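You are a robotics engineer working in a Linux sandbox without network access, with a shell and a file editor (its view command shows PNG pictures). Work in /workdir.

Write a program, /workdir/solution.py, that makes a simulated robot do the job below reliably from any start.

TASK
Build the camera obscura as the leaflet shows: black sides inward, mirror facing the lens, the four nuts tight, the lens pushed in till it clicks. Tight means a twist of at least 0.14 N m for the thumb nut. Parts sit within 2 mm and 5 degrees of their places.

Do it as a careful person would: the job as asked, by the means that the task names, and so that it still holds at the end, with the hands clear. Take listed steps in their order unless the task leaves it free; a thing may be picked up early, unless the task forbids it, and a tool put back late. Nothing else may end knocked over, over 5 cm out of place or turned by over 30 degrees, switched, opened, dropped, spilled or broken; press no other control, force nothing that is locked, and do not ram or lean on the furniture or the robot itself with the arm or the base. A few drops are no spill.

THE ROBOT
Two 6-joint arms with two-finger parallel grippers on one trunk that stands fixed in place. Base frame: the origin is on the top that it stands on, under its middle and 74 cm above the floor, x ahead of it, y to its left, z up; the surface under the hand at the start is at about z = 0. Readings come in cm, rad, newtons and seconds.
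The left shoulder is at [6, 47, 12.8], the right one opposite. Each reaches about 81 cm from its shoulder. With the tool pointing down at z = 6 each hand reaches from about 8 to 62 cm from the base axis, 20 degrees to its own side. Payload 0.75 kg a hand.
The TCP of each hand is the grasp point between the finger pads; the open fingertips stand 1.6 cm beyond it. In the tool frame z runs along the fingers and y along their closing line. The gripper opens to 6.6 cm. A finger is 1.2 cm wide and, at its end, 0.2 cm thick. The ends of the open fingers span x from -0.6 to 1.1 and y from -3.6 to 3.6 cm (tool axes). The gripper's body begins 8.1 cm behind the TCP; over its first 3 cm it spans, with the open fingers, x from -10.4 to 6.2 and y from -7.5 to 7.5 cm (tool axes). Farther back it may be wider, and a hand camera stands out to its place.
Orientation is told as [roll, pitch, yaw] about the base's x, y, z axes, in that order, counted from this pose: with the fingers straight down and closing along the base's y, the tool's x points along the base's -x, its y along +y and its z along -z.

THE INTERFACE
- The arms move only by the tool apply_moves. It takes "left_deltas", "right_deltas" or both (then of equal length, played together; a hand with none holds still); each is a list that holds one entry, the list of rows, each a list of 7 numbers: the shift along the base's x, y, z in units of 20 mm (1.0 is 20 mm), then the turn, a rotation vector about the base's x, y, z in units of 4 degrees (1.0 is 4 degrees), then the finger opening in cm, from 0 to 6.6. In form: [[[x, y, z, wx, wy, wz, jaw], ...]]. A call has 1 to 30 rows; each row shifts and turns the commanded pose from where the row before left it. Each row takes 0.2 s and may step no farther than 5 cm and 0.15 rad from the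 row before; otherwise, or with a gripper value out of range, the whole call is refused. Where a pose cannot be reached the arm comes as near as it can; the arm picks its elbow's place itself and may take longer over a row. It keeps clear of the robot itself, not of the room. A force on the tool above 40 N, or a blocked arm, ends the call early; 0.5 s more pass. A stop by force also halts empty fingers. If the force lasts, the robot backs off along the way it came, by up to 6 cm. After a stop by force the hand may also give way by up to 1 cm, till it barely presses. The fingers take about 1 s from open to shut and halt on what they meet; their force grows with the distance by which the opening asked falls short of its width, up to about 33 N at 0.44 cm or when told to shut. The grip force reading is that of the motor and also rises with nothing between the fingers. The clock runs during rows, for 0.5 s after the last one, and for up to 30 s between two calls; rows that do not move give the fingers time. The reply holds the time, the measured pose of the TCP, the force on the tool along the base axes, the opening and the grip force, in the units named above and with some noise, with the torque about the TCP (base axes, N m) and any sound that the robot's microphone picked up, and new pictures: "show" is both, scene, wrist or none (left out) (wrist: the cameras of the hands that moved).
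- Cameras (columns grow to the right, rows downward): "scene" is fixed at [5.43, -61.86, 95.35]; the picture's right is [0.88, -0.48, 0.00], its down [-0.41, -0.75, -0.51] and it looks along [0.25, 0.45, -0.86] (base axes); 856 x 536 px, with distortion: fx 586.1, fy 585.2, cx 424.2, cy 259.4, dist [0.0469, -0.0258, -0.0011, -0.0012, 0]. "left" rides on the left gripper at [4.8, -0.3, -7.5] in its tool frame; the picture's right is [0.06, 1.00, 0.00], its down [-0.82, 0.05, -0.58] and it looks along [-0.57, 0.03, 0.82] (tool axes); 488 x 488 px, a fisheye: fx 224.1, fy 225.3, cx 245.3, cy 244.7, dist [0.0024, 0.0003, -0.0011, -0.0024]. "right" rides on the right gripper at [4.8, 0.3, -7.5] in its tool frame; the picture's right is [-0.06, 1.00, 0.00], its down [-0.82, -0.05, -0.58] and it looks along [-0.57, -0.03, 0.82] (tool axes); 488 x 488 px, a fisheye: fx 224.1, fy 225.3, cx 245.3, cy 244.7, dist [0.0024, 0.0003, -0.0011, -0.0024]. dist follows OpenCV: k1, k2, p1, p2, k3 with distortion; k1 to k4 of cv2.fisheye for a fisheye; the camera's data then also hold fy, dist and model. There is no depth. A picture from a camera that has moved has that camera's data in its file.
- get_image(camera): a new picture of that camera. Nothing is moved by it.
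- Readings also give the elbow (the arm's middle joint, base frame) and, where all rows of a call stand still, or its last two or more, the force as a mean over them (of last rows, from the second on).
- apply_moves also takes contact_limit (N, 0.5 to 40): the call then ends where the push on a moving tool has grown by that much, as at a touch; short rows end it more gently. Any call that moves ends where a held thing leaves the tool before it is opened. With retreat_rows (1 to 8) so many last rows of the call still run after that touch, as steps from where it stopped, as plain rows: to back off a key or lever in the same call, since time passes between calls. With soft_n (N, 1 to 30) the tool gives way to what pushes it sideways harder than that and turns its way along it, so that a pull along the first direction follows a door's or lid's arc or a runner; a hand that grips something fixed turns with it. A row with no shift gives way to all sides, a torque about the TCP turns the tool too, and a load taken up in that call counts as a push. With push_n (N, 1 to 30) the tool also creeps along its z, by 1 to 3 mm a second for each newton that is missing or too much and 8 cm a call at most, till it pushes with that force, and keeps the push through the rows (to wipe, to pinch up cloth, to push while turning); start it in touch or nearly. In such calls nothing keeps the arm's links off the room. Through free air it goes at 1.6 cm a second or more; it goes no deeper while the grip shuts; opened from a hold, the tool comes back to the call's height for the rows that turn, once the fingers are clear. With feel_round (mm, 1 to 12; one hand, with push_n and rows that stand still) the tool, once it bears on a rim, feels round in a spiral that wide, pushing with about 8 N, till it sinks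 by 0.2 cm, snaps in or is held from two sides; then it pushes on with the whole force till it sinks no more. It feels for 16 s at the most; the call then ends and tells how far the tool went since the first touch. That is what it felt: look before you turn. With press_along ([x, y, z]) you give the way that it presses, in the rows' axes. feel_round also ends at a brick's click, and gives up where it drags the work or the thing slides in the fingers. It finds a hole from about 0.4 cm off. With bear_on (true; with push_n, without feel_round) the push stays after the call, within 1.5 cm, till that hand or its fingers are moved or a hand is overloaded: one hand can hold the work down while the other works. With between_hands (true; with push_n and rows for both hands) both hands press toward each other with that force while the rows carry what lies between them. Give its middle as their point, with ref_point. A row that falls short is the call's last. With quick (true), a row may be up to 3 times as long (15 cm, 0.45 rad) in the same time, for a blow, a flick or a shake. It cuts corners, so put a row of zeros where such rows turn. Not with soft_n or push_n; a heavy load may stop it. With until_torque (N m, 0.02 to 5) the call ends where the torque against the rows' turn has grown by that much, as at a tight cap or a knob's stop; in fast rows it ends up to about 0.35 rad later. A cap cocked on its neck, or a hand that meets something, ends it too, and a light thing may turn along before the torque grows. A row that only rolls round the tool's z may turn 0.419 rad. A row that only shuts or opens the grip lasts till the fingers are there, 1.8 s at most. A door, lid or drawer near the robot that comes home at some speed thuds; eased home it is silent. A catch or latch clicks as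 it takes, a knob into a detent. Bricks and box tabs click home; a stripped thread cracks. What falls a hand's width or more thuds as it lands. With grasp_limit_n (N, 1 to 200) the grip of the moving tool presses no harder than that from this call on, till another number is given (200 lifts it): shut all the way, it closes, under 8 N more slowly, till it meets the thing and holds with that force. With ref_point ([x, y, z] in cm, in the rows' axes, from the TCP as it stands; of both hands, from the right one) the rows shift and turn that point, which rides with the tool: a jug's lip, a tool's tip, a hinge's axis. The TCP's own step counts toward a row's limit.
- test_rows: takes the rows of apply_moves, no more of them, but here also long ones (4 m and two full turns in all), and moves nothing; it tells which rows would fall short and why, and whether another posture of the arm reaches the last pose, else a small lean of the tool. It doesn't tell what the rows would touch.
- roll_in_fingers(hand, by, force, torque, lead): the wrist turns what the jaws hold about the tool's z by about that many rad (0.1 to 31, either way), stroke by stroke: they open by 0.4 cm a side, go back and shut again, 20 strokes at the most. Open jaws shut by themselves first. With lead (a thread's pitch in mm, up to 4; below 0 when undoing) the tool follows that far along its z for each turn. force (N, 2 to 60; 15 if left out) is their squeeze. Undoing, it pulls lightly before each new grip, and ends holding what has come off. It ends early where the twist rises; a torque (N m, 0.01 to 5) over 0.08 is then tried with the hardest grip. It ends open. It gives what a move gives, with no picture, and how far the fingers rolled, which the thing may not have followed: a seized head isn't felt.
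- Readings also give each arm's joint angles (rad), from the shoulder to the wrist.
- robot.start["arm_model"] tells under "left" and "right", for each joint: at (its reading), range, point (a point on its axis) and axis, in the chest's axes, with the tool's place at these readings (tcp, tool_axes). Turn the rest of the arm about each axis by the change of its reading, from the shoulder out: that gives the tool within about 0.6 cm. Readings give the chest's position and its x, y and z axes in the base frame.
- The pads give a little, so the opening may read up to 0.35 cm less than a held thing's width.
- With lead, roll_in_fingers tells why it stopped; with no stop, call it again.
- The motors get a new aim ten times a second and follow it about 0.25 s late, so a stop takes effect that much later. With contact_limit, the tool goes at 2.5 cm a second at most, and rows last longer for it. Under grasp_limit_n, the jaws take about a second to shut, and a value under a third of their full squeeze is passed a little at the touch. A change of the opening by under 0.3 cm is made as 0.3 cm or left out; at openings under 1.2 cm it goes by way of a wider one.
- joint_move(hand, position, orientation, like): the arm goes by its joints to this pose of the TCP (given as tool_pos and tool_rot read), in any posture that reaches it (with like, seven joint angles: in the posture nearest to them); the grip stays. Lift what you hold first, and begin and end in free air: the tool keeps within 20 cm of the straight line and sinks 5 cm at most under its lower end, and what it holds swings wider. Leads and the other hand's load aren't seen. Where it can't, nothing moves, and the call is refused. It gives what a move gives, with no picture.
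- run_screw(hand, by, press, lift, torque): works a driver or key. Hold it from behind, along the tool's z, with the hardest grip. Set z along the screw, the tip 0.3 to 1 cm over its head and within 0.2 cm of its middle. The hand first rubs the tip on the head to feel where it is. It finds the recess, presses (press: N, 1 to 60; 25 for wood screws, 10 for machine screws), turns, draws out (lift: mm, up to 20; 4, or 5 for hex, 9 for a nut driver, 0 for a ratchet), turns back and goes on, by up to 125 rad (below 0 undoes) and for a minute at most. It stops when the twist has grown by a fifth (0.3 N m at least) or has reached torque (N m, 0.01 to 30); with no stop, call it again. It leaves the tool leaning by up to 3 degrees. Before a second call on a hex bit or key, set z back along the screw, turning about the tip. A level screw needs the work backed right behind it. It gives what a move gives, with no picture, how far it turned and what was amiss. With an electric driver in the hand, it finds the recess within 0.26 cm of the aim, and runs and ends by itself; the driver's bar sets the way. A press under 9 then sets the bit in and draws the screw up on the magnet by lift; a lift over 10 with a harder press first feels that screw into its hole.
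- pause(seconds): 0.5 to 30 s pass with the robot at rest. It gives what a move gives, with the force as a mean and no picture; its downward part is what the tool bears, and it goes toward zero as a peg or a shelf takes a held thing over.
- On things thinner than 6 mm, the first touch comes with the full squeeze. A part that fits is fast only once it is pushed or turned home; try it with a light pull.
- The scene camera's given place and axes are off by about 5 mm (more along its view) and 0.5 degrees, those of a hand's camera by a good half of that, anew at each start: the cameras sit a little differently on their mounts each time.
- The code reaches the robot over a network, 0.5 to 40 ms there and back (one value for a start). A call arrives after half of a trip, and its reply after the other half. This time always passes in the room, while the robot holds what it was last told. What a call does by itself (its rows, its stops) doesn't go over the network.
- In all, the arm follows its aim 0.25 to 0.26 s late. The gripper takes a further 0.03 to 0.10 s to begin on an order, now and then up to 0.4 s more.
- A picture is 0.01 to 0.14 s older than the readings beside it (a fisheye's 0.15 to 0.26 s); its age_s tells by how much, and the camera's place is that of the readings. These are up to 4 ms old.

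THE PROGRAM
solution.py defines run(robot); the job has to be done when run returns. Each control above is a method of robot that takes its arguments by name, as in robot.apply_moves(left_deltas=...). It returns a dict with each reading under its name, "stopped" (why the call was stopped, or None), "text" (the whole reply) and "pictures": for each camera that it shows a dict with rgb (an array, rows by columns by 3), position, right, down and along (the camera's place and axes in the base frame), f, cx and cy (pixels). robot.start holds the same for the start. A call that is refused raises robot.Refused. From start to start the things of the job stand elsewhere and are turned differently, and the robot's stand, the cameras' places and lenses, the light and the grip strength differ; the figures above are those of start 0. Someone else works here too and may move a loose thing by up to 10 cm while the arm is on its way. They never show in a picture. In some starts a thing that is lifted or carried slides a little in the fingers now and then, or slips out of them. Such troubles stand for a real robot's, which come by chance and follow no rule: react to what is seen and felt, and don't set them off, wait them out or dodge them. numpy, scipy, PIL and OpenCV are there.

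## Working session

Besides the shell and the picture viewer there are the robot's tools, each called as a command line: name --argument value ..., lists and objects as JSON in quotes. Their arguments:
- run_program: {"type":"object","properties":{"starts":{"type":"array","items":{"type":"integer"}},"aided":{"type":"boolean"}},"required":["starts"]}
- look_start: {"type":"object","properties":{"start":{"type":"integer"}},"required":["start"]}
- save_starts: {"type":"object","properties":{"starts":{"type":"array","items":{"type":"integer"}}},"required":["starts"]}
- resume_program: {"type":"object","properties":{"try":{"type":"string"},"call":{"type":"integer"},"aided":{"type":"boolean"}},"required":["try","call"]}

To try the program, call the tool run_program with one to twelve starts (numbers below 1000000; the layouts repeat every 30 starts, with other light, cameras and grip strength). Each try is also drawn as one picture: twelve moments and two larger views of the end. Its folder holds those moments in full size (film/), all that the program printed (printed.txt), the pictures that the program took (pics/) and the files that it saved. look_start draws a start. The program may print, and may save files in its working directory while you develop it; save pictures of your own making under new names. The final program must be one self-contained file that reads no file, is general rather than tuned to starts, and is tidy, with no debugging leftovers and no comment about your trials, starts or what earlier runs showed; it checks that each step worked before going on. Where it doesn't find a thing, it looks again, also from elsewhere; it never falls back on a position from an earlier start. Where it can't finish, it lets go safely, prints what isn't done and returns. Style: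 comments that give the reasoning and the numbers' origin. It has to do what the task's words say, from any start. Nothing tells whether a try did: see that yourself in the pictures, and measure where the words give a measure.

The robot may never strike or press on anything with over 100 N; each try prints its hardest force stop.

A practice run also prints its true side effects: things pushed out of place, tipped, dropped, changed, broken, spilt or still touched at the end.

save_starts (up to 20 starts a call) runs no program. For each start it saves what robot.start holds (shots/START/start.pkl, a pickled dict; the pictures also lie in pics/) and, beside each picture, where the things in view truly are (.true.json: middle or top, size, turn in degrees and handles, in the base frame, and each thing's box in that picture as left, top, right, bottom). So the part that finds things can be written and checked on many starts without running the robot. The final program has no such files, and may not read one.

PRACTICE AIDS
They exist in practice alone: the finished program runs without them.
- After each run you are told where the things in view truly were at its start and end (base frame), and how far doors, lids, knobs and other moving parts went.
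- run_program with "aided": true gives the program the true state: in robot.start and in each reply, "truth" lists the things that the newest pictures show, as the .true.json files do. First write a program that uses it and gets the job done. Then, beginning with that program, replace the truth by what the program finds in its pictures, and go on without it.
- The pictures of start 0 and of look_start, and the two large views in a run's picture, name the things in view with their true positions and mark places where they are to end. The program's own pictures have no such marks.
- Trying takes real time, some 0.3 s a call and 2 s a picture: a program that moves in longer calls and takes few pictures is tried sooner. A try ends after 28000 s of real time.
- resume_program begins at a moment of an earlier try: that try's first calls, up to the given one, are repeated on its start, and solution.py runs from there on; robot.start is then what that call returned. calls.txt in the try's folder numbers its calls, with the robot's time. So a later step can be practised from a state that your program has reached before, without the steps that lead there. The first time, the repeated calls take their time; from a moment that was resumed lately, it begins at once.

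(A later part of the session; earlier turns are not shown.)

run_program --starts '[0,2,4,5,7,8,9,10,12,14,15]' --aided true

```text
start 0: the program ran to its end; ended at 156 s after 41 calls; force stops 0; side effects: none; picture: runs/059_start0/film.png
truly, at the start (base frame, cm): camera base middle [25.4, -7.8, 5.5], turned -3.0 degrees; mirror block middle [30.5, -53.0, 3.1], turned -109.0 degrees; grooved post middle [55.8, 18.9, 4.0], turned -66.0 degrees; grooved post middle [19.7, 12.7, 4.0], turned -174.0 degrees; grooved post middle [37.1, 32.0, 4.0], turned -128.0 degrees; grooved post middle [32.2, 18.8, 4.0], turned -178.0 degrees; side panel middle [27.5, 11.8, 4.6], turned -102.0 degrees; side panel middle [39.4, 11.5, 4.6], turned -65.0 degrees; end panel middle [30.4, 29.8, 4.6], turned -99.0 degrees; lens board middle [16.6, 20.3, 4.6], turned -80.0 degrees; top plate middle [21.8, -32.9, 1.4], turned -11.0 degrees; frosted screen middle [59.4, -44.5, 0.7], turned -105.0 degrees; viewing hood middle [44.3, -26.4, 2.8], turned 35.0 degrees; thumb nut middle [36.9, 24.7, 0.6], turned 29.0 degrees; thumb nut middle [35.1, -35.2, 0.6], turned 101.0 degrees; thumb nut middle [43.6, -15.5, 0.6], turned -164.0 degrees
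truly, at the end (base frame, cm): camera base middle [19.7, -3.5, 5.5], turned 8.0 degrees; mirror block middle [30.5, -53.0, 3.1], turned -109.0 degrees; grooved post middle [55.8, 18.9, 4.0], turned -66.0 degrees; grooved post middle [19.7, 12.7, 4.0], turned -174.0 degrees; grooved post middle [37.1, 32.0, 4.0], turned -128.0 degrees; grooved post middle [32.2, 18.8, 4.0], turned -178.0 degrees; side panel middle [39.4, 11.5, 4.6], turned -65.0 degrees; end panel middle [30.4, 29.8, 4.6], turned -99.0 degrees; lens board middle [16.6, 20.3, 4.6], turned -80.0 degrees; top plate middle [21.8, -32.9, 1.4], turned -11.0 degrees; frosted screen middle [59.4, -44.5, 0.7], turned -105.0 degrees; viewing hood middle [44.3, -26.4, 2.8], turned 35.0 degrees; thumb nut middle [36.9, 24.7, 0.6], turned 29.0 degrees; thumb nut middle [35.1, -35.2, 0.6], turned 101.0 degrees; thumb nut middle [43.6, -15.5, 0.6], turned -164.0 degrees; thumb nut middle [17.2, -22.7, 0.6], turned -96.0 degrees
pull -0.1
site (25 -8 -3) 14 -> (19 -4 7) 9 far 9 #22
drag r 8 gap 6.07 want [-6.    4.    9.95] miss [1.  0.5 0.6] #37
site (19 -4 8) 8 -> (19 -4 8) 8 far 0 #41

start 2: the program ran to its end; ended at 193 s after 58 calls; force stops 0; side effects: none; picture: runs/059_start2/film.png
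truly, at the start (base frame, cm): camera base middle [31.6, -0.6, 5.5], turned -163.0 degrees; mirror block middle [20.6, -39.8, 3.1], turned -53.0 degrees; grooved post middle [53.1, 25.7, 4.0], turned -163.0 degrees; grooved post middle [43.9, 35.6, 4.0], turned 27.0 degrees; grooved post middle [14.2, 20.7, 4.0], turned 140.0 degrees; grooved post middle [22.1, 36.7, 4.0], turned -49.0 degrees; side panel middle [23.0, 26.2, 4.6], turned -114.0 degrees; side panel middle [41.4, 20.7, 4.6], turned -84.0 degrees; end panel middle [34.1, 30.0, 4.6], turned -92.0 degrees; lens board middle [11.5, 28.6, 4.6], turned -78.0 degrees; top plate middle [27.8, -23.2, 1.4], turned 15.0 degrees; frosted screen middle [32.7, -43.6, 0.7], turned -59.0 degrees; viewing hood middle [48.5, -26.8, 2.8], turned -11.0 degrees; thumb nut middle [48.9, 19.1, 0.6], turned -149.0 degrees; thumb nut middle [51.2, 8.0, 0.6], turned -35.0 degrees; thumb nut middle [32.8, 14.8, 0.6], turned 29.0 degrees
truly, at the end (base frame, cm): camera base middle [19.7, 5.0, 5.5], turned -165.0 degrees; mirror block middle [20.6, -39.8, 3.1], turned -53.0 degrees; grooved post middle [53.1, 25.7, 4.0], turned -163.0 degrees; grooved post middle [43.9, 35.6, 4.0], turned 27.0 degrees; grooved post middle [14.2, 20.7, 4.0], turned 140.0 degrees; grooved post middle [22.1, 36.7, 4.0], turned -49.0 degrees; side panel middle [23.0, 26.2, 4.6], turned -114.0 degrees; side panel middle [41.4, 20.7, 4.6], turned -84.0 degrees; lens board middle [11.5, 28.6, 4.6], turned -78.0 degrees; top plate middle [27.8, -23.2, 1.4], turned 15.0 degrees; frosted screen middle [32.7, -43.6, 0.7], turned -59.0 degrees; viewing hood middle [48.5, -26.8, 2.8], turned -11.0 degrees; thumb nut middle [48.9, 19.1, 0.6], turned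 -149.0 degrees; thumb nut middle [51.2, 8.0, 0.6], turned -35.0 degrees; thumb nut middle [32.8, 14.8, 0.6], turned 29.0 degrees; thumb nut middle [17.2, -11.1, 0.6], turned -84.0 degrees
pull 1.2
site (31 -1 -164) 58 -> (18 5 -164) 13 far 15 #23
drag r 11 gap 0.0 want [-10.   3.   0.] miss [ 3.9 -0.7  0.1] #37
site (25 2 -165) 21 -> (19 5 -165) 11 far 7 #41
drag l 7 gap 0.0 want [-6.  3.  0.] miss [ 0.9  0.1 -0.4] #54
site (19 5 -166) 10 -> (18 5 -166) 10 far 1 #58

start 4: the program ran to its end; ended at 97 s after 24 calls; force stops 0; side effects: none; picture: runs/059_start4/film.png
truly, at the start (base frame, cm): camera base middle [24.0, 15.1, 5.5], turned -135.0 degrees; mirror block middle [28.7, -22.6, 3.1], turned -76.0 degrees; grooved post middle [46.6, 10.0, 4.0], turned 57.0 degrees; grooved post middle [51.4, 60.3, 4.0], turned 129.0 degrees; grooved post middle [44.5, 51.3, 4.0], turned -33.0 degrees; grooved post middle [42.7, 24.0, 4.0], turned 71.0 degrees; side panel middle [26.0, 35.4, 4.6], turned -88.0 degrees; side panel middle [35.2, 40.1, 4.6], turned -80.0 degrees; end panel middle [44.4, 43.6, 4.6], turned -73.0 degrees; lens board middle [20.0, 55.4, 4.6], turned -109.0 degrees; top plate middle [16.9, -7.1, 1.4], turned -7.0 degrees; frosted screen middle [17.6, -22.0, 0.7], turned 91.0 degrees; viewing hood middle [42.8, -12.5, 2.8], turned 77.0 degrees; thumb nut middle [39.9, 10.7, 0.6], turned 86.0 degrees; thumb nut middle [52.2, 16.6, 0.6], turned 109.0 degrees; thumb nut middle [45.0, -0.3, 0.6], turned 142.0 degrees
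truly, at the end (base frame, cm): camera base middle [24.0, 15.1, 5.5], turned -135.0 degrees; mirror block middle [28.7, -22.6, 3.1], turned -76.0 degrees; grooved post middle [46.6, 10.0, 4.0], turned 57.0 degrees; grooved post middle [51.4, 60.3, 4.0], turned 129.0 degrees; grooved post middle [44.5, 51.3, 4.0], turned -33.0 degrees; grooved post middle [42.7, 24.0, 4.0], turned 71.0 degrees; side panel middle [26.0, 35.4, 4.6], turned -88.0 degrees; side panel middle [35.2, 40.1, 4.6], turned -80.0 degrees; end panel middle [44.4, 43.6, 4.6], turned -73.0 degrees; lens board middle [20.0, 55.4, 4.6], turned -109.0 degrees; top plate middle [16.9, -7.1, 1.4], turned -7.0 degrees; frosted screen middle [17.6, -22.0, 0.7], turned 91.0 degrees; viewing hood middle [42.8, -12.5, 2.8], turned 77.0 degrees; thumb nut middle [39.9, 10.7, 0.6], turned 86.0 degrees; thumb nut middle [52.2, 16.6, 0.6], turned 109.0 degrees; thumb nut middle [45.0, -0.3, 0.6], turned 142.0 degrees
pull 0.5
site (25 15 -135) 13 -> (22 11 -125) 11 far 7 #24

start 5: the program ran to its end; ended at 92 s after 22 calls; force stops 0; side effects: none; picture: runs/059_start5/film.png
truly, at the start (base frame, cm): camera base middle [29.6, 13.7, 5.5], turned -87.0 degrees; mirror block middle [14.7, -25.6, 3.1], turned -61.0 degrees; grooved post middle [17.1, 10.6, 4.0], turned -107.0 degrees; grooved post middle [52.3, 33.6, 4.0], turned 150.0 degrees; grooved post middle [21.7, 51.6, 4.0], turned -136.0 degrees; grooved post middle [7.0, 29.9, 1.1], turned -148.0 degrees; side panel middle [14.7, 27.4, 4.6], turned -108.0 degrees; side panel middle [39.1, 31.6, 4.6], turned -78.0 degrees; end panel middle [29.7, 34.1, 4.6], turned -109.0 degrees; lens board middle [24.7, 44.4,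 4.6], turned -99.0 degrees; top plate middle [26.2, -12.7, 1.4], turned -11.0 degrees; frosted screen middle [42.3, -24.1, 0.7], turned 179.0 degrees; viewing hood middle [67.5, -24.9, 2.8], turned -65.0 degrees; thumb nut middle [47.2, 21.6, 0.6], turned 15.0 degrees; thumb nut middle [50.1, -4.1, 0.6], turned 56.0 degrees; thumb nut middle [61.0, 38.7, 0.6], turned -28.0 degrees
truly, at the end (base frame, cm): camera base middle [29.6, 13.7, 5.5], turned -87.0 degrees; mirror block middle [14.7, -25.6, 3.1], turned -61.0 degrees; grooved post middle [17.1, 10.6, 4.0], turned -107.0 degrees; grooved post middle [52.3, 33.6, 4.0], turned 150.0 degrees; grooved post middle [21.7, 51.6, 4.0], turned -136.0 degrees; grooved post middle [7.0, 29.9, 1.1], turned -148.0 degrees; side panel middle [14.7, 27.4, 4.6], turned -108.0 degrees; side panel middle [39.1, 31.6, 4.6], turned -78.0 degrees; end panel middle [29.7, 34.1, 4.6], turned -109.0 degrees; lens board middle [24.7, 44.4, 4.6], turned -99.0 degrees; top plate middle [26.2, -12.7, 1.4], turned -11.0 degrees; frosted screen middle [42.3, -24.1, 0.7], turned 179.0 degrees; viewing hood middle [67.5, -24.9, 2.8], turned -65.0 degrees; thumb nut middle [47.2, 21.6, 0.6], turned 15.0 degrees; thumb nut middle [50.1, -4.1, 0.6], turned 56.0 degrees; thumb nut middle [61.0, 38.7, 0.6], turned -28.0 degrees
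pull 1.2
site (30 14 -87) 14 -> (27 12 -87) 14 far 4 #22

start 7: the program ran to its end; ended at 164 s after 44 calls; force stops 0; side effects: none; picture: runs/059_start7/film.png
truly, at the start (base frame, cm): camera base middle [29.7, -13.6, 5.5], turned -16.0 degrees; mirror block middle [20.9, -49.6, 3.1], turned -101.0 degrees; grooved post middle [46.4, 2.0, 4.0], turned 130.0 degrees; grooved post middle [33.6, 1.2, 4.0], turned 165.0 degrees; grooved post middle [47.1, 38.0, 4.0], turned 45.0 degrees; grooved post middle [47.9, 22.2, 4.0], turned -39.0 degrees; side panel middle [15.9, 8.4, 4.6], turned -70.0 degrees; side panel middle [33.4, 12.8, 4.6], turned -111.0 degrees; end panel middle [25.0, 26.4, 4.6], turned -88.0 degrees; lens board middle [12.2, 20.6, 4.6], turned -90.0 degrees; top plate middle [22.2, -33.3, 1.4], turned 179.0 degrees; frosted screen middle [55.8, -43.3, 0.7], turned -101.0 degrees; viewing hood middle [39.8, -36.1, 2.8], turned 116.0 degrees; thumb nut middle [10.9, -6.9, 0.6], turned 87.0 degrees; thumb nut middle [39.1, 3.8, 0.6], turned -91.0 degrees; thumb nut middle [41.3, 14.9, 0.6], turned -145.0 degrees
truly, at the end (base frame, cm): camera base middle [23.0, -8.3, 5.5], turned 4.0 degrees; mirror block middle [20.9, -49.6, 3.1], turned -101.0 degrees; grooved post middle [46.4, 2.0, 4.0], turned 130.0 degrees; grooved post middle [33.6, 1.2, 4.0], turned 165.0 degrees; grooved post middle [47.1, 38.0, 4.0], turned 45.0 degrees; grooved post middle [47.9, 22.2, 4.0], turned -39.0 degrees; side panel middle [15.9, 8.4, 4.6], turned -70.0 degrees; side panel middle [33.4, 12.8, 4.6], turned -111.0 degrees; end panel middle [25.0, 26.4, 4.6], turned -88.0 degrees; lens board middle [12.2, 20.6, 4.6],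 turned -90.0 degrees; top plate middle [22.2, -33.3, 1.4], turned 179.0 degrees; frosted screen middle [55.8, -43.3, 0.7], turned -101.0 degrees; viewing hood middle [39.8, -36.1, 2.8], turned 116.0 degrees; thumb nut middle [10.9, -6.9, 0.6], turned 87.0 degrees; thumb nut middle [39.1, 3.8, 0.6], turned -91.0 degrees; thumb nut middle [41.3, 14.9, 0.6], turned -145.0 degrees
pull 0.5
site (30 -13 -16) 42 -> (23 -8 4) 16 far 13 #25
drag r 10 gap 6.08 want [-7.   5.  19.9] miss [-0.4  0.1  0.1] #40
site (24 -8 4) 12 -> (24 -8 4) 12 far 0 #44

start 8: the program ran to its end; ended at 227 s after 74 calls; force stops 0; side effects: none; picture: runs/059_start8/film.png
truly, at the start (base frame, cm): camera base middle [20.9, -7.0, 5.5], turned -89.0 degrees; mirror block middle [24.3, -50.5, 3.1], turned -44.0 degrees; grooved post middle [38.2, -25.3, 4.0], turned 147.0 degrees; grooved post middle [26.5, 38.6, 4.0], turned 88.0 degrees; grooved post middle [35.4, 23.4, 4.0], turned -157.0 degrees; grooved post middle [26.0, 12.8, 4.0], turned -96.0 degrees; side panel middle [17.9, 11.0, 4.6], turned -83.0 degrees; side panel middle [33.0, 0.9, 4.6], turned -76.0 degrees; end panel middle [28.9, 31.5, 4.6], turned -98.0 degrees; lens board middle [13.8, 26.0, 4.6], turned -56.0 degrees; top plate middle [22.2, -31.5, 1.4], turned -94.0 degrees; frosted screen middle [0.8, -24.5, 0.7], turned 11.0 degrees; viewing hood middle [40.6, -34.2, 2.8], turned -68.0 degrees; thumb nut middle [32.3, -12.2, 0.6], turned -135.0 degrees; thumb nut middle [31.4, -19.0, 0.6], turned 125.0 degrees; thumb nut middle [7.6, -14.3, 0.6], turned -79.0 degrees
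truly, at the end (base frame, cm): camera base middle [15.8, -3.2, 5.5], turned 13.0 degrees; mirror block middle [24.3, -50.5, 3.1], turned -44.0 degrees; grooved post middle [38.2, -25.3, 4.0], turned 147.0 degrees; grooved post middle [26.5, 38.6, 4.0], turned 88.0 degrees; grooved post middle [35.4, 23.4, 4.0], turned -157.0 degrees; grooved post middle [26.0, 12.8, 4.0], turned -96.0 degrees; side panel middle [17.9, 11.0, 4.6], turned -83.0 degrees; side panel middle [33.0, 0.9, 4.6], turned -76.0 degrees; end panel middle [28.9, 31.5, 4.6], turned -98.0 degrees; lens board middle [13.8, 26.0, 4.6], turned -56.0 degrees; top plate middle [22.2, -31.5, 1.4], turned -94.0 degrees; frosted screen middle [0.8, -24.5, 0.7], turned 11.0 degrees; viewing hood middle [40.6, -34.2, 2.8], turned -68.0 degrees; thumb nut middle [32.3, -12.2, 0.6], turned -135.0 degrees; thumb nut middle [31.4, -19.0, 0.6], turned 125.0 degrees; thumb nut middle [7.6, -14.3, 0.6], turned -79.0 degrees
pull 1.2
site (22 -7 -89) 38 -> (18 -3 1) 12 far 25 #23
drag r 11 gap 0.0 want [-4.    0.   49.74] miss [  0.4  -2.2 -20.2] #36
site (19 -10 -57) 37 -> (17 -4 3) 10 far 18 #40
drag r 11 gap 0.0 want [-2.    5.   49.74] miss [  0.2  -2.3 -23.1] #52
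site (18 -7 -30) 13 -> (17 -4 10) 8 far 11 #56
drag r 8 gap 0.0 want [-1.    3.   39.79] miss [-1.1 -0.2 -2. ] #70
site (16 -3 13) 5 -> (16 -3 13) 5 far 0 #74

start 9: the program ran to its end; ended at 154 s after 44 calls; force stops 0; side effects: none; picture: runs/059_start9/film.png
truly, at the start (base frame, cm): camera base middle [35.0, -13.0, 5.5], turned -13.0 degrees; mirror block middle [25.2, -53.4, 3.1], turned -67.0 degrees; grooved post middle [41.6, 7.4, 4.0], turned -28.0 degrees; grooved post middle [38.2, 37.8, 4.0], turned 64.0 degrees; grooved post middle [42.8, 28.3, 4.0], turned 82.0 degrees; grooved post middle [39.7, -0.6, 4.0], turned 19.0 degrees; side panel middle [15.0, 3.2, 4.6], turned -83.0 degrees; side panel middle [29.4, 9.3, 4.6], turned -67.0 degrees; end panel middle [33.0, 26.4, 4.6], turned -111.0 degrees; lens board middle [11.4, 27.9, 4.6], turned -78.0 degrees; top plate middle [23.4, -33.7, 1.4], turned 45.0 degrees; frosted screen middle [67.6, -44.6, 0.7], turned 36.0 degrees; viewing hood middle [44.4, -39.3, 2.8], turned 49.0 degrees; thumb nut middle [43.8, 13.0, 0.6], turned 2.0 degrees; thumb nut middle [12.2, -7.3, 0.6], turned -3.0 degrees; thumb nut middle [50.0, -21.0, 0.6], turned -157.0 degrees
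truly, at the end (base frame, cm): camera base middle [27.9, -7.8, 5.5], turned -12.0 degrees; mirror block middle [25.2, -53.4, 3.1], turned -67.0 degrees; grooved post middle [41.6, 7.4, 4.0], turned -28.0 degrees; grooved post middle [38.2, 37.8, 4.0], turned 64.0 degrees; grooved post middle [42.8, 28.3, 4.0], turned 82.0 degrees; side panel middle [15.0, 3.2, 4.6], turned -83.0 degrees; side panel middle [29.4, 9.3, 4.6], turned -67.0 degrees; end panel middle [33.0, 26.4, 4.6], turned -111.0 degrees; lens board middle [11.4, 27.9, 4.6], turned -78.0 degrees; top plate middle [23.4, -33.7, 1.4], turned 45.0 degrees; frosted screen middle [67.6, -44.6, 0.7], turned 36.0 degrees; viewing hood middle [44.4, -39.3, 2.8], turned 49.0 degrees; thumb nut middle [43.8, 13.0, 0.6], turned 2.0 degrees; thumb nut middle [12.2, -7.3, 0.6], turned -3.0 degrees; thumb nut middle [50.0, -21.0, 0.6], turned -157.0 degrees; thumb nut middle [39.1, -31.0, 0.6], turned 67.0 degrees
pull -0.1
site (35 -13 -13) 48 -> (27 -8 -13) 20 far 11 #23
drag r 9 gap 6.08 want [-8.  5.  0.] miss [0.4 0.3 1.1] #40
site (28 -8 -13) 19 -> (27 -8 -3) 18 far 5 #44

start 10: the program ran to its end; ended at 195 s after 63 calls; force stops 0; side effects: none; picture: runs/059_start10/film.png
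truly, at the start (base frame, cm): camera base middle [37.1, -1.0, 5.5], turned -97.0 degrees; mirror block middle [27.7, -42.2, 3.1], turned -82.0 degrees; grooved post middle [50.3, -4.4, 4.0], turned 65.0 degrees; grooved post middle [31.6, 13.0, 4.0], turned 168.0 degrees; grooved post middle [31.8, 30.3, 4.0], turned 172.0 degrees; grooved post middle [44.6, 12.1, 4.0], turned 28.0 degrees; side panel middle [22.3, 25.3, 4.6], turned -85.0 degrees; side panel middle [38.8, 22.3, 4.6], turned -64.0 degrees; end panel middle [40.3, 39.9, 4.6], turned -97.0 degrees; lens board middle [18.6, 38.2, 4.6], turned -74.0 degrees; top plate middle [11.4, -17.5, 1.4], turned 1.0 degrees; frosted screen middle [17.3, -35.3, 0.7], turned 51.0 degrees; viewing hood middle [47.6, -27.5, 2.8], turned -49.0 degrees; thumb nut middle [37.0, 32.7, 0.6], turned 95.0 degrees; thumb nut middle [20.9, -5.6, 0.6], turned 170.0 degrees; thumb nut middle [11.7, -3.1, 0.6], turned 169.0 degrees
truly, at the end (base frame, cm): camera base middle [24.4, 4.8, 5.5], turned -31.0 degrees; mirror block middle [27.7, -42.2, 3.1], turned -82.0 degrees; grooved post middle [50.3, -4.4, 4.0], turned 65.0 degrees; grooved post middle [31.6, 13.0, 4.0], turned 168.0 degrees; grooved post middle [31.8, 30.3, 4.0], turned 172.0 degrees; grooved post middle [44.6, 12.1, 4.0], turned 28.0 degrees; side panel middle [22.3, 25.3, 4.6], turned -85.0 degrees; side panel middle [38.8, 22.3, 4.6], turned -64.0 degrees; end panel middle [40.3, 39.9, 4.6], turned -97.0 degrees; lens board middle [18.6, 38.2, 4.6], turned -74.0 degrees; top plate middle [11.4, -17.5, 1.4], turned 1.0 degrees; frosted screen middle [17.3, -35.3, 0.7], turned 51.0 degrees; viewing hood middle [47.6, -27.5, 2.8], turned -49.0 degrees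; thumb nut middle [37.0, 32.7, 0.6], turned 95.0 degrees; thumb nut middle [20.9, -5.6, 0.6], turned 170.0 degrees; thumb nut middle [11.7, -3.1, 0.6], turned 169.0 degrees
pull 0.5
site (37 -1 -97) 35 -> (22 4 -27) 16 far 29 #23
drag r 11 gap 6.17 want [-4.   -1.   59.69] miss [ 0.6 -0.1 -4.2] #40
site (34 -2 -42) 74 -> (22 4 -22) 13 far 19 #44
drag r 11 gap 6.08 want [-9.    7.    9.95] miss [-0.5  0.3  0.7] #59
site (24 5 -32) 12 -> (21 4 -22) 9 far 6 #63

start 12: the program ran to its end; ended at 218 s after 48 calls; force stops 0; side effects: none; picture: runs/059_start12/film.png
truly, at the start (base frame, cm): camera base middle [25.2, -5.9, 5.5], turned -78.0 degrees; mirror block middle [27.7, -47.7, 3.1], turned -73.0 degrees; grooved post middle [37.1, 1.3, 4.0], turned -100.0 degrees; grooved post middle [44.8, 23.4, 4.0], turned -30.0 degrees; grooved post middle [22.5, 42.1, 4.0], turned -7.0 degrees; grooved post middle [39.0, 29.1, 4.0], turned 87.0 degrees; side panel middle [20.5, 13.2, 4.6], turned -120.0 degrees; side panel middle [34.3, 15.7, 4.6], turned -90.0 degrees; end panel middle [24.7, 34.6, 4.6], turned -86.0 degrees; lens board middle [8.6, 19.6, 4.6], turned -108.0 degrees; top plate middle [22.9, -28.0, 1.4], turned 95.0 degrees; frosted screen middle [-1.8, -32.6, 0.7], turned 177.0 degrees; viewing hood middle [41.5, -21.2, 2.8], turned 55.0 degrees; thumb nut middle [27.8, 20.4, 0.6], turned -120.0 degrees; thumb nut middle [47.6, -35.4, 0.6], turned -128.0 degrees; thumb nut middle [8.3, -9.7, 0.6], turned 155.0 degrees
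truly, at the end (base frame, cm): camera base middle [23.5, -4.9, 5.5], turned -14.0 degrees; mirror block middle [27.7, -47.7, 3.1], turned -73.0 degrees; grooved post middle [37.1, 1.3, 4.0], turned -100.0 degrees; grooved post middle [44.8, 23.4, 4.0], turned -30.0 degrees; grooved post middle [22.5, 42.1, 4.0], turned -7.0 degrees; grooved post middle [39.0, 29.1, 4.0], turned 87.0 degrees; side panel middle [20.5, 13.2, 4.6], turned -120.0 degrees; side panel middle [34.3, 15.7, 4.6], turned -90.0 degrees; end panel middle [24.7, 34.6, 4.6], turned -86.0 degrees; lens board middle [8.6, 19.6, 4.6], turned -108.0 degrees; top plate middle [22.9, -28.0, 1.4], turned 95.0 degrees; frosted screen middle [-1.8, -32.6, 0.7], turned 177.0 degrees; viewing hood middle [41.5, -21.2, 2.8], turned 55.0 degrees; thumb nut middle [27.8, 20.4, 0.6], turned -120.0 degrees; thumb nut middle [47.6, -35.4, 0.6], turned -128.0 degrees; thumb nut middle [8.3, -9.7, 0.6], turned 155.0 degrees
pull -0.1
site (25 -6 -78) 40 -> (20 -3 12) 12 far 20 #30
drag r 11 gap 6.24 want [-3.    1.   69.64] miss [ 1.4  0.1 -5.8] #44
site (23 -5 -15) 11 -> (20 -2 5) 8 far 7 #48

start 14: the program ran to its end; ended at 147 s after 38 calls; force stops 0; side effects: none; picture: runs/059_start14/film.png
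truly, at the start (base frame, cm): camera base middle [33.5, 10.3, 5.5], turned -81.0 degrees; mirror block middle [17.9, -28.5, 3.1], turned -42.0 degrees; grooved post middle [14.1, 18.5, 4.0], turned -81.0 degrees; grooved post middle [47.2, 49.7, 4.0], turned 121.0 degrees; grooved post middle [42.7, 26.2, 4.0], turned 102.0 degrees; grooved post middle [39.0, 56.5, 4.0], turned -96.0 degrees; side panel middle [17.5, 30.2, 4.6], turned -65.0 degrees; side panel middle [30.8, 35.2, 4.6], turned -114.0 degrees; end panel middle [36.5, 49.3, 4.6], turned -84.0 degrees; lens board middle [20.0, 44.2, 4.6], turned -109.0 degrees; top plate middle [37.7, -14.1, 1.4], turned -85.0 degrees; frosted screen middle [13.0, 1.9, 0.7], turned 96.0 degrees; viewing hood middle [53.1, -17.4, 2.8], turned -14.0 degrees; thumb nut middle [29.5, 25.0, 0.6], turned -178.0 degrees; thumb nut middle [44.9, 16.6, 0.6], turned 38.0 degrees; thumb nut middle [47.0, -2.1, 0.6], turned -156.0 degrees
truly, at the end (base frame, cm): camera base middle [24.8, 10.4, 5.5], turned -91.0 degrees; mirror block middle [17.9, -28.5, 3.1], turned -42.0 degrees; grooved post middle [14.1, 18.5, 4.0], turned -81.0 degrees; grooved post middle [47.2, 49.7, 4.0], turned 121.0 degrees; grooved post middle [42.7, 26.2, 4.0], turned 102.0 degrees; side panel middle [17.5, 30.2, 4.6], turned -65.0 degrees; side panel middle [30.8, 35.2, 4.6], turned -114.0 degrees; end panel middle [36.5, 49.3, 4.6], turned -84.0 degrees; lens board middle [20.0, 44.2, 4.6], turned -109.0 degrees; top plate middle [37.7, -14.1, 1.4], turned -85.0 degrees; frosted screen middle [13.0, 1.9, 0.7], turned 96.0 degrees; viewing hood middle [53.1, -17.4, 2.8], turned -14.0 degrees; thumb nut middle [29.5, 25.0, 0.6], turned -178.0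 degrees; thumb nut middle [44.9, 16.6, 0.6], turned 38.0 degrees; thumb nut middle [47.0, -2.1, 0.6], turned -156.0 degrees; thumb nut middle [6.4, -6.0, 0.6], turned -9.0 degrees
pull 1.2
site (33 10 -81) 23 -> (24 10 -91) 16 far 11 #22
drag l 11 gap 6.07 want [-9.    0.   -9.95] miss [ 0.5  0.1 -0.4] #34
site (24 10 -91) 16 -> (24 10 -91) 16 far 0 #38

start 15: the program ran to its end; ended at 233 s after 79 calls; force stops 0; side effects: none; picture: runs/059_start15/film.png
truly, at the start (base frame, cm): camera base middle [38.2, -10.9, 5.5], turned -84.0 degrees; mirror block middle [22.0, -42.5, 3.1], turned -111.0 degrees; grooved post middle [47.1, 6.1, 4.0], turned -177.0 degrees; grooved post middle [51.8, 28.0, 4.0], turned 12.0 degrees; grooved post middle [24.8, -9.2, 4.0], turned 27.0 degrees; grooved post middle [37.1, 39.1, 4.0], turned 125.0 degrees; side panel middle [24.9, 15.1, 4.6], turned -114.0 degrees; side panel middle [36.3, 15.1, 4.6], turned -110.0 degrees; end panel middle [48.2, 20.9, 4.6], turned -76.0 degrees; lens board middle [14.9, 26.4, 4.6], turned -94.0 degrees; top plate middle [39.4, -33.6, 1.4], turned 56.0 degrees; frosted screen middle [7.9, -22.9, 0.7], turned -96.0 degrees; viewing hood middle [22.0, -19.5, 2.8], turned -31.0 degrees; thumb nut middle [18.6, -3.2, 0.6], turned -63.0 degrees; thumb nut middle [59.0, -33.6, 0.6], turned 106.0 degrees; thumb nut middle [49.2, -10.2, 0.6], turned 34.0 degrees
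truly, at the end (base frame, cm): camera base middle [31.0, 0.6, 5.5], turned -4.0 degrees; mirror block middle [22.0, -42.5, 3.1], turned -111.0 degrees; grooved post middle [47.1, 6.1, 4.0], turned -177.0 degrees; grooved post middle [51.8, 28.0, 4.0], turned 12.0 degrees; grooved post middle [24.8, -9.2, 4.0], turned 27.0 degrees; grooved post middle [37.1, 39.1, 4.0], turned 125.0 degrees; side panel middle [24.9, 15.1, 4.6], turned -114.0 degrees; side panel middle [36.3, 15.1, 4.6], turned -110.0 degrees; end panel middle [48.2, 20.9, 4.6], turned -76.0 degrees; lens board middle [14.9, 26.4, 4.6], turned -94.0 degrees; top plate middle [39.4, -33.6, 1.4], turned 56.0 degrees; frosted screen middle [7.9, -22.9, 0.7], turned -96.0 degrees; viewing hood middle [22.0, -19.5, 2.8], turned -31.0 degrees; thumb nut middle [18.6, -3.2, 0.6], turned -63.0 degrees; thumb nut middle [59.0, -33.6, 0.6], turned 106.0 degrees; thumb nut middle [57.1, -41.3, 0.6], turned -23.0 degrees
pull -0.1
site (38 -11 -85) 87 -> (31 -0 -5) 35 far 30 #23
drag r 11 gap 6.37 want [-3.    6.   39.79] miss [  1.1  -0.3 -11.2] #37
site (37 -6 -56) 66 -> (32 -0 -6) 33 far 21 #41
drag r 11 gap 6.08 want [-4.    6.   39.79] miss [0.2 0.9 0.9] #58
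site (33 0 -15) 49 -> (31 0 -5) 27 far 6 #62
drag l 4 gap 6.08 want [-2.    0.    9.95] miss [-0.2  0.3  1.1] #75
site (31 0 -4) 26 -> (31 0 -4) 26 far 0 #79
```

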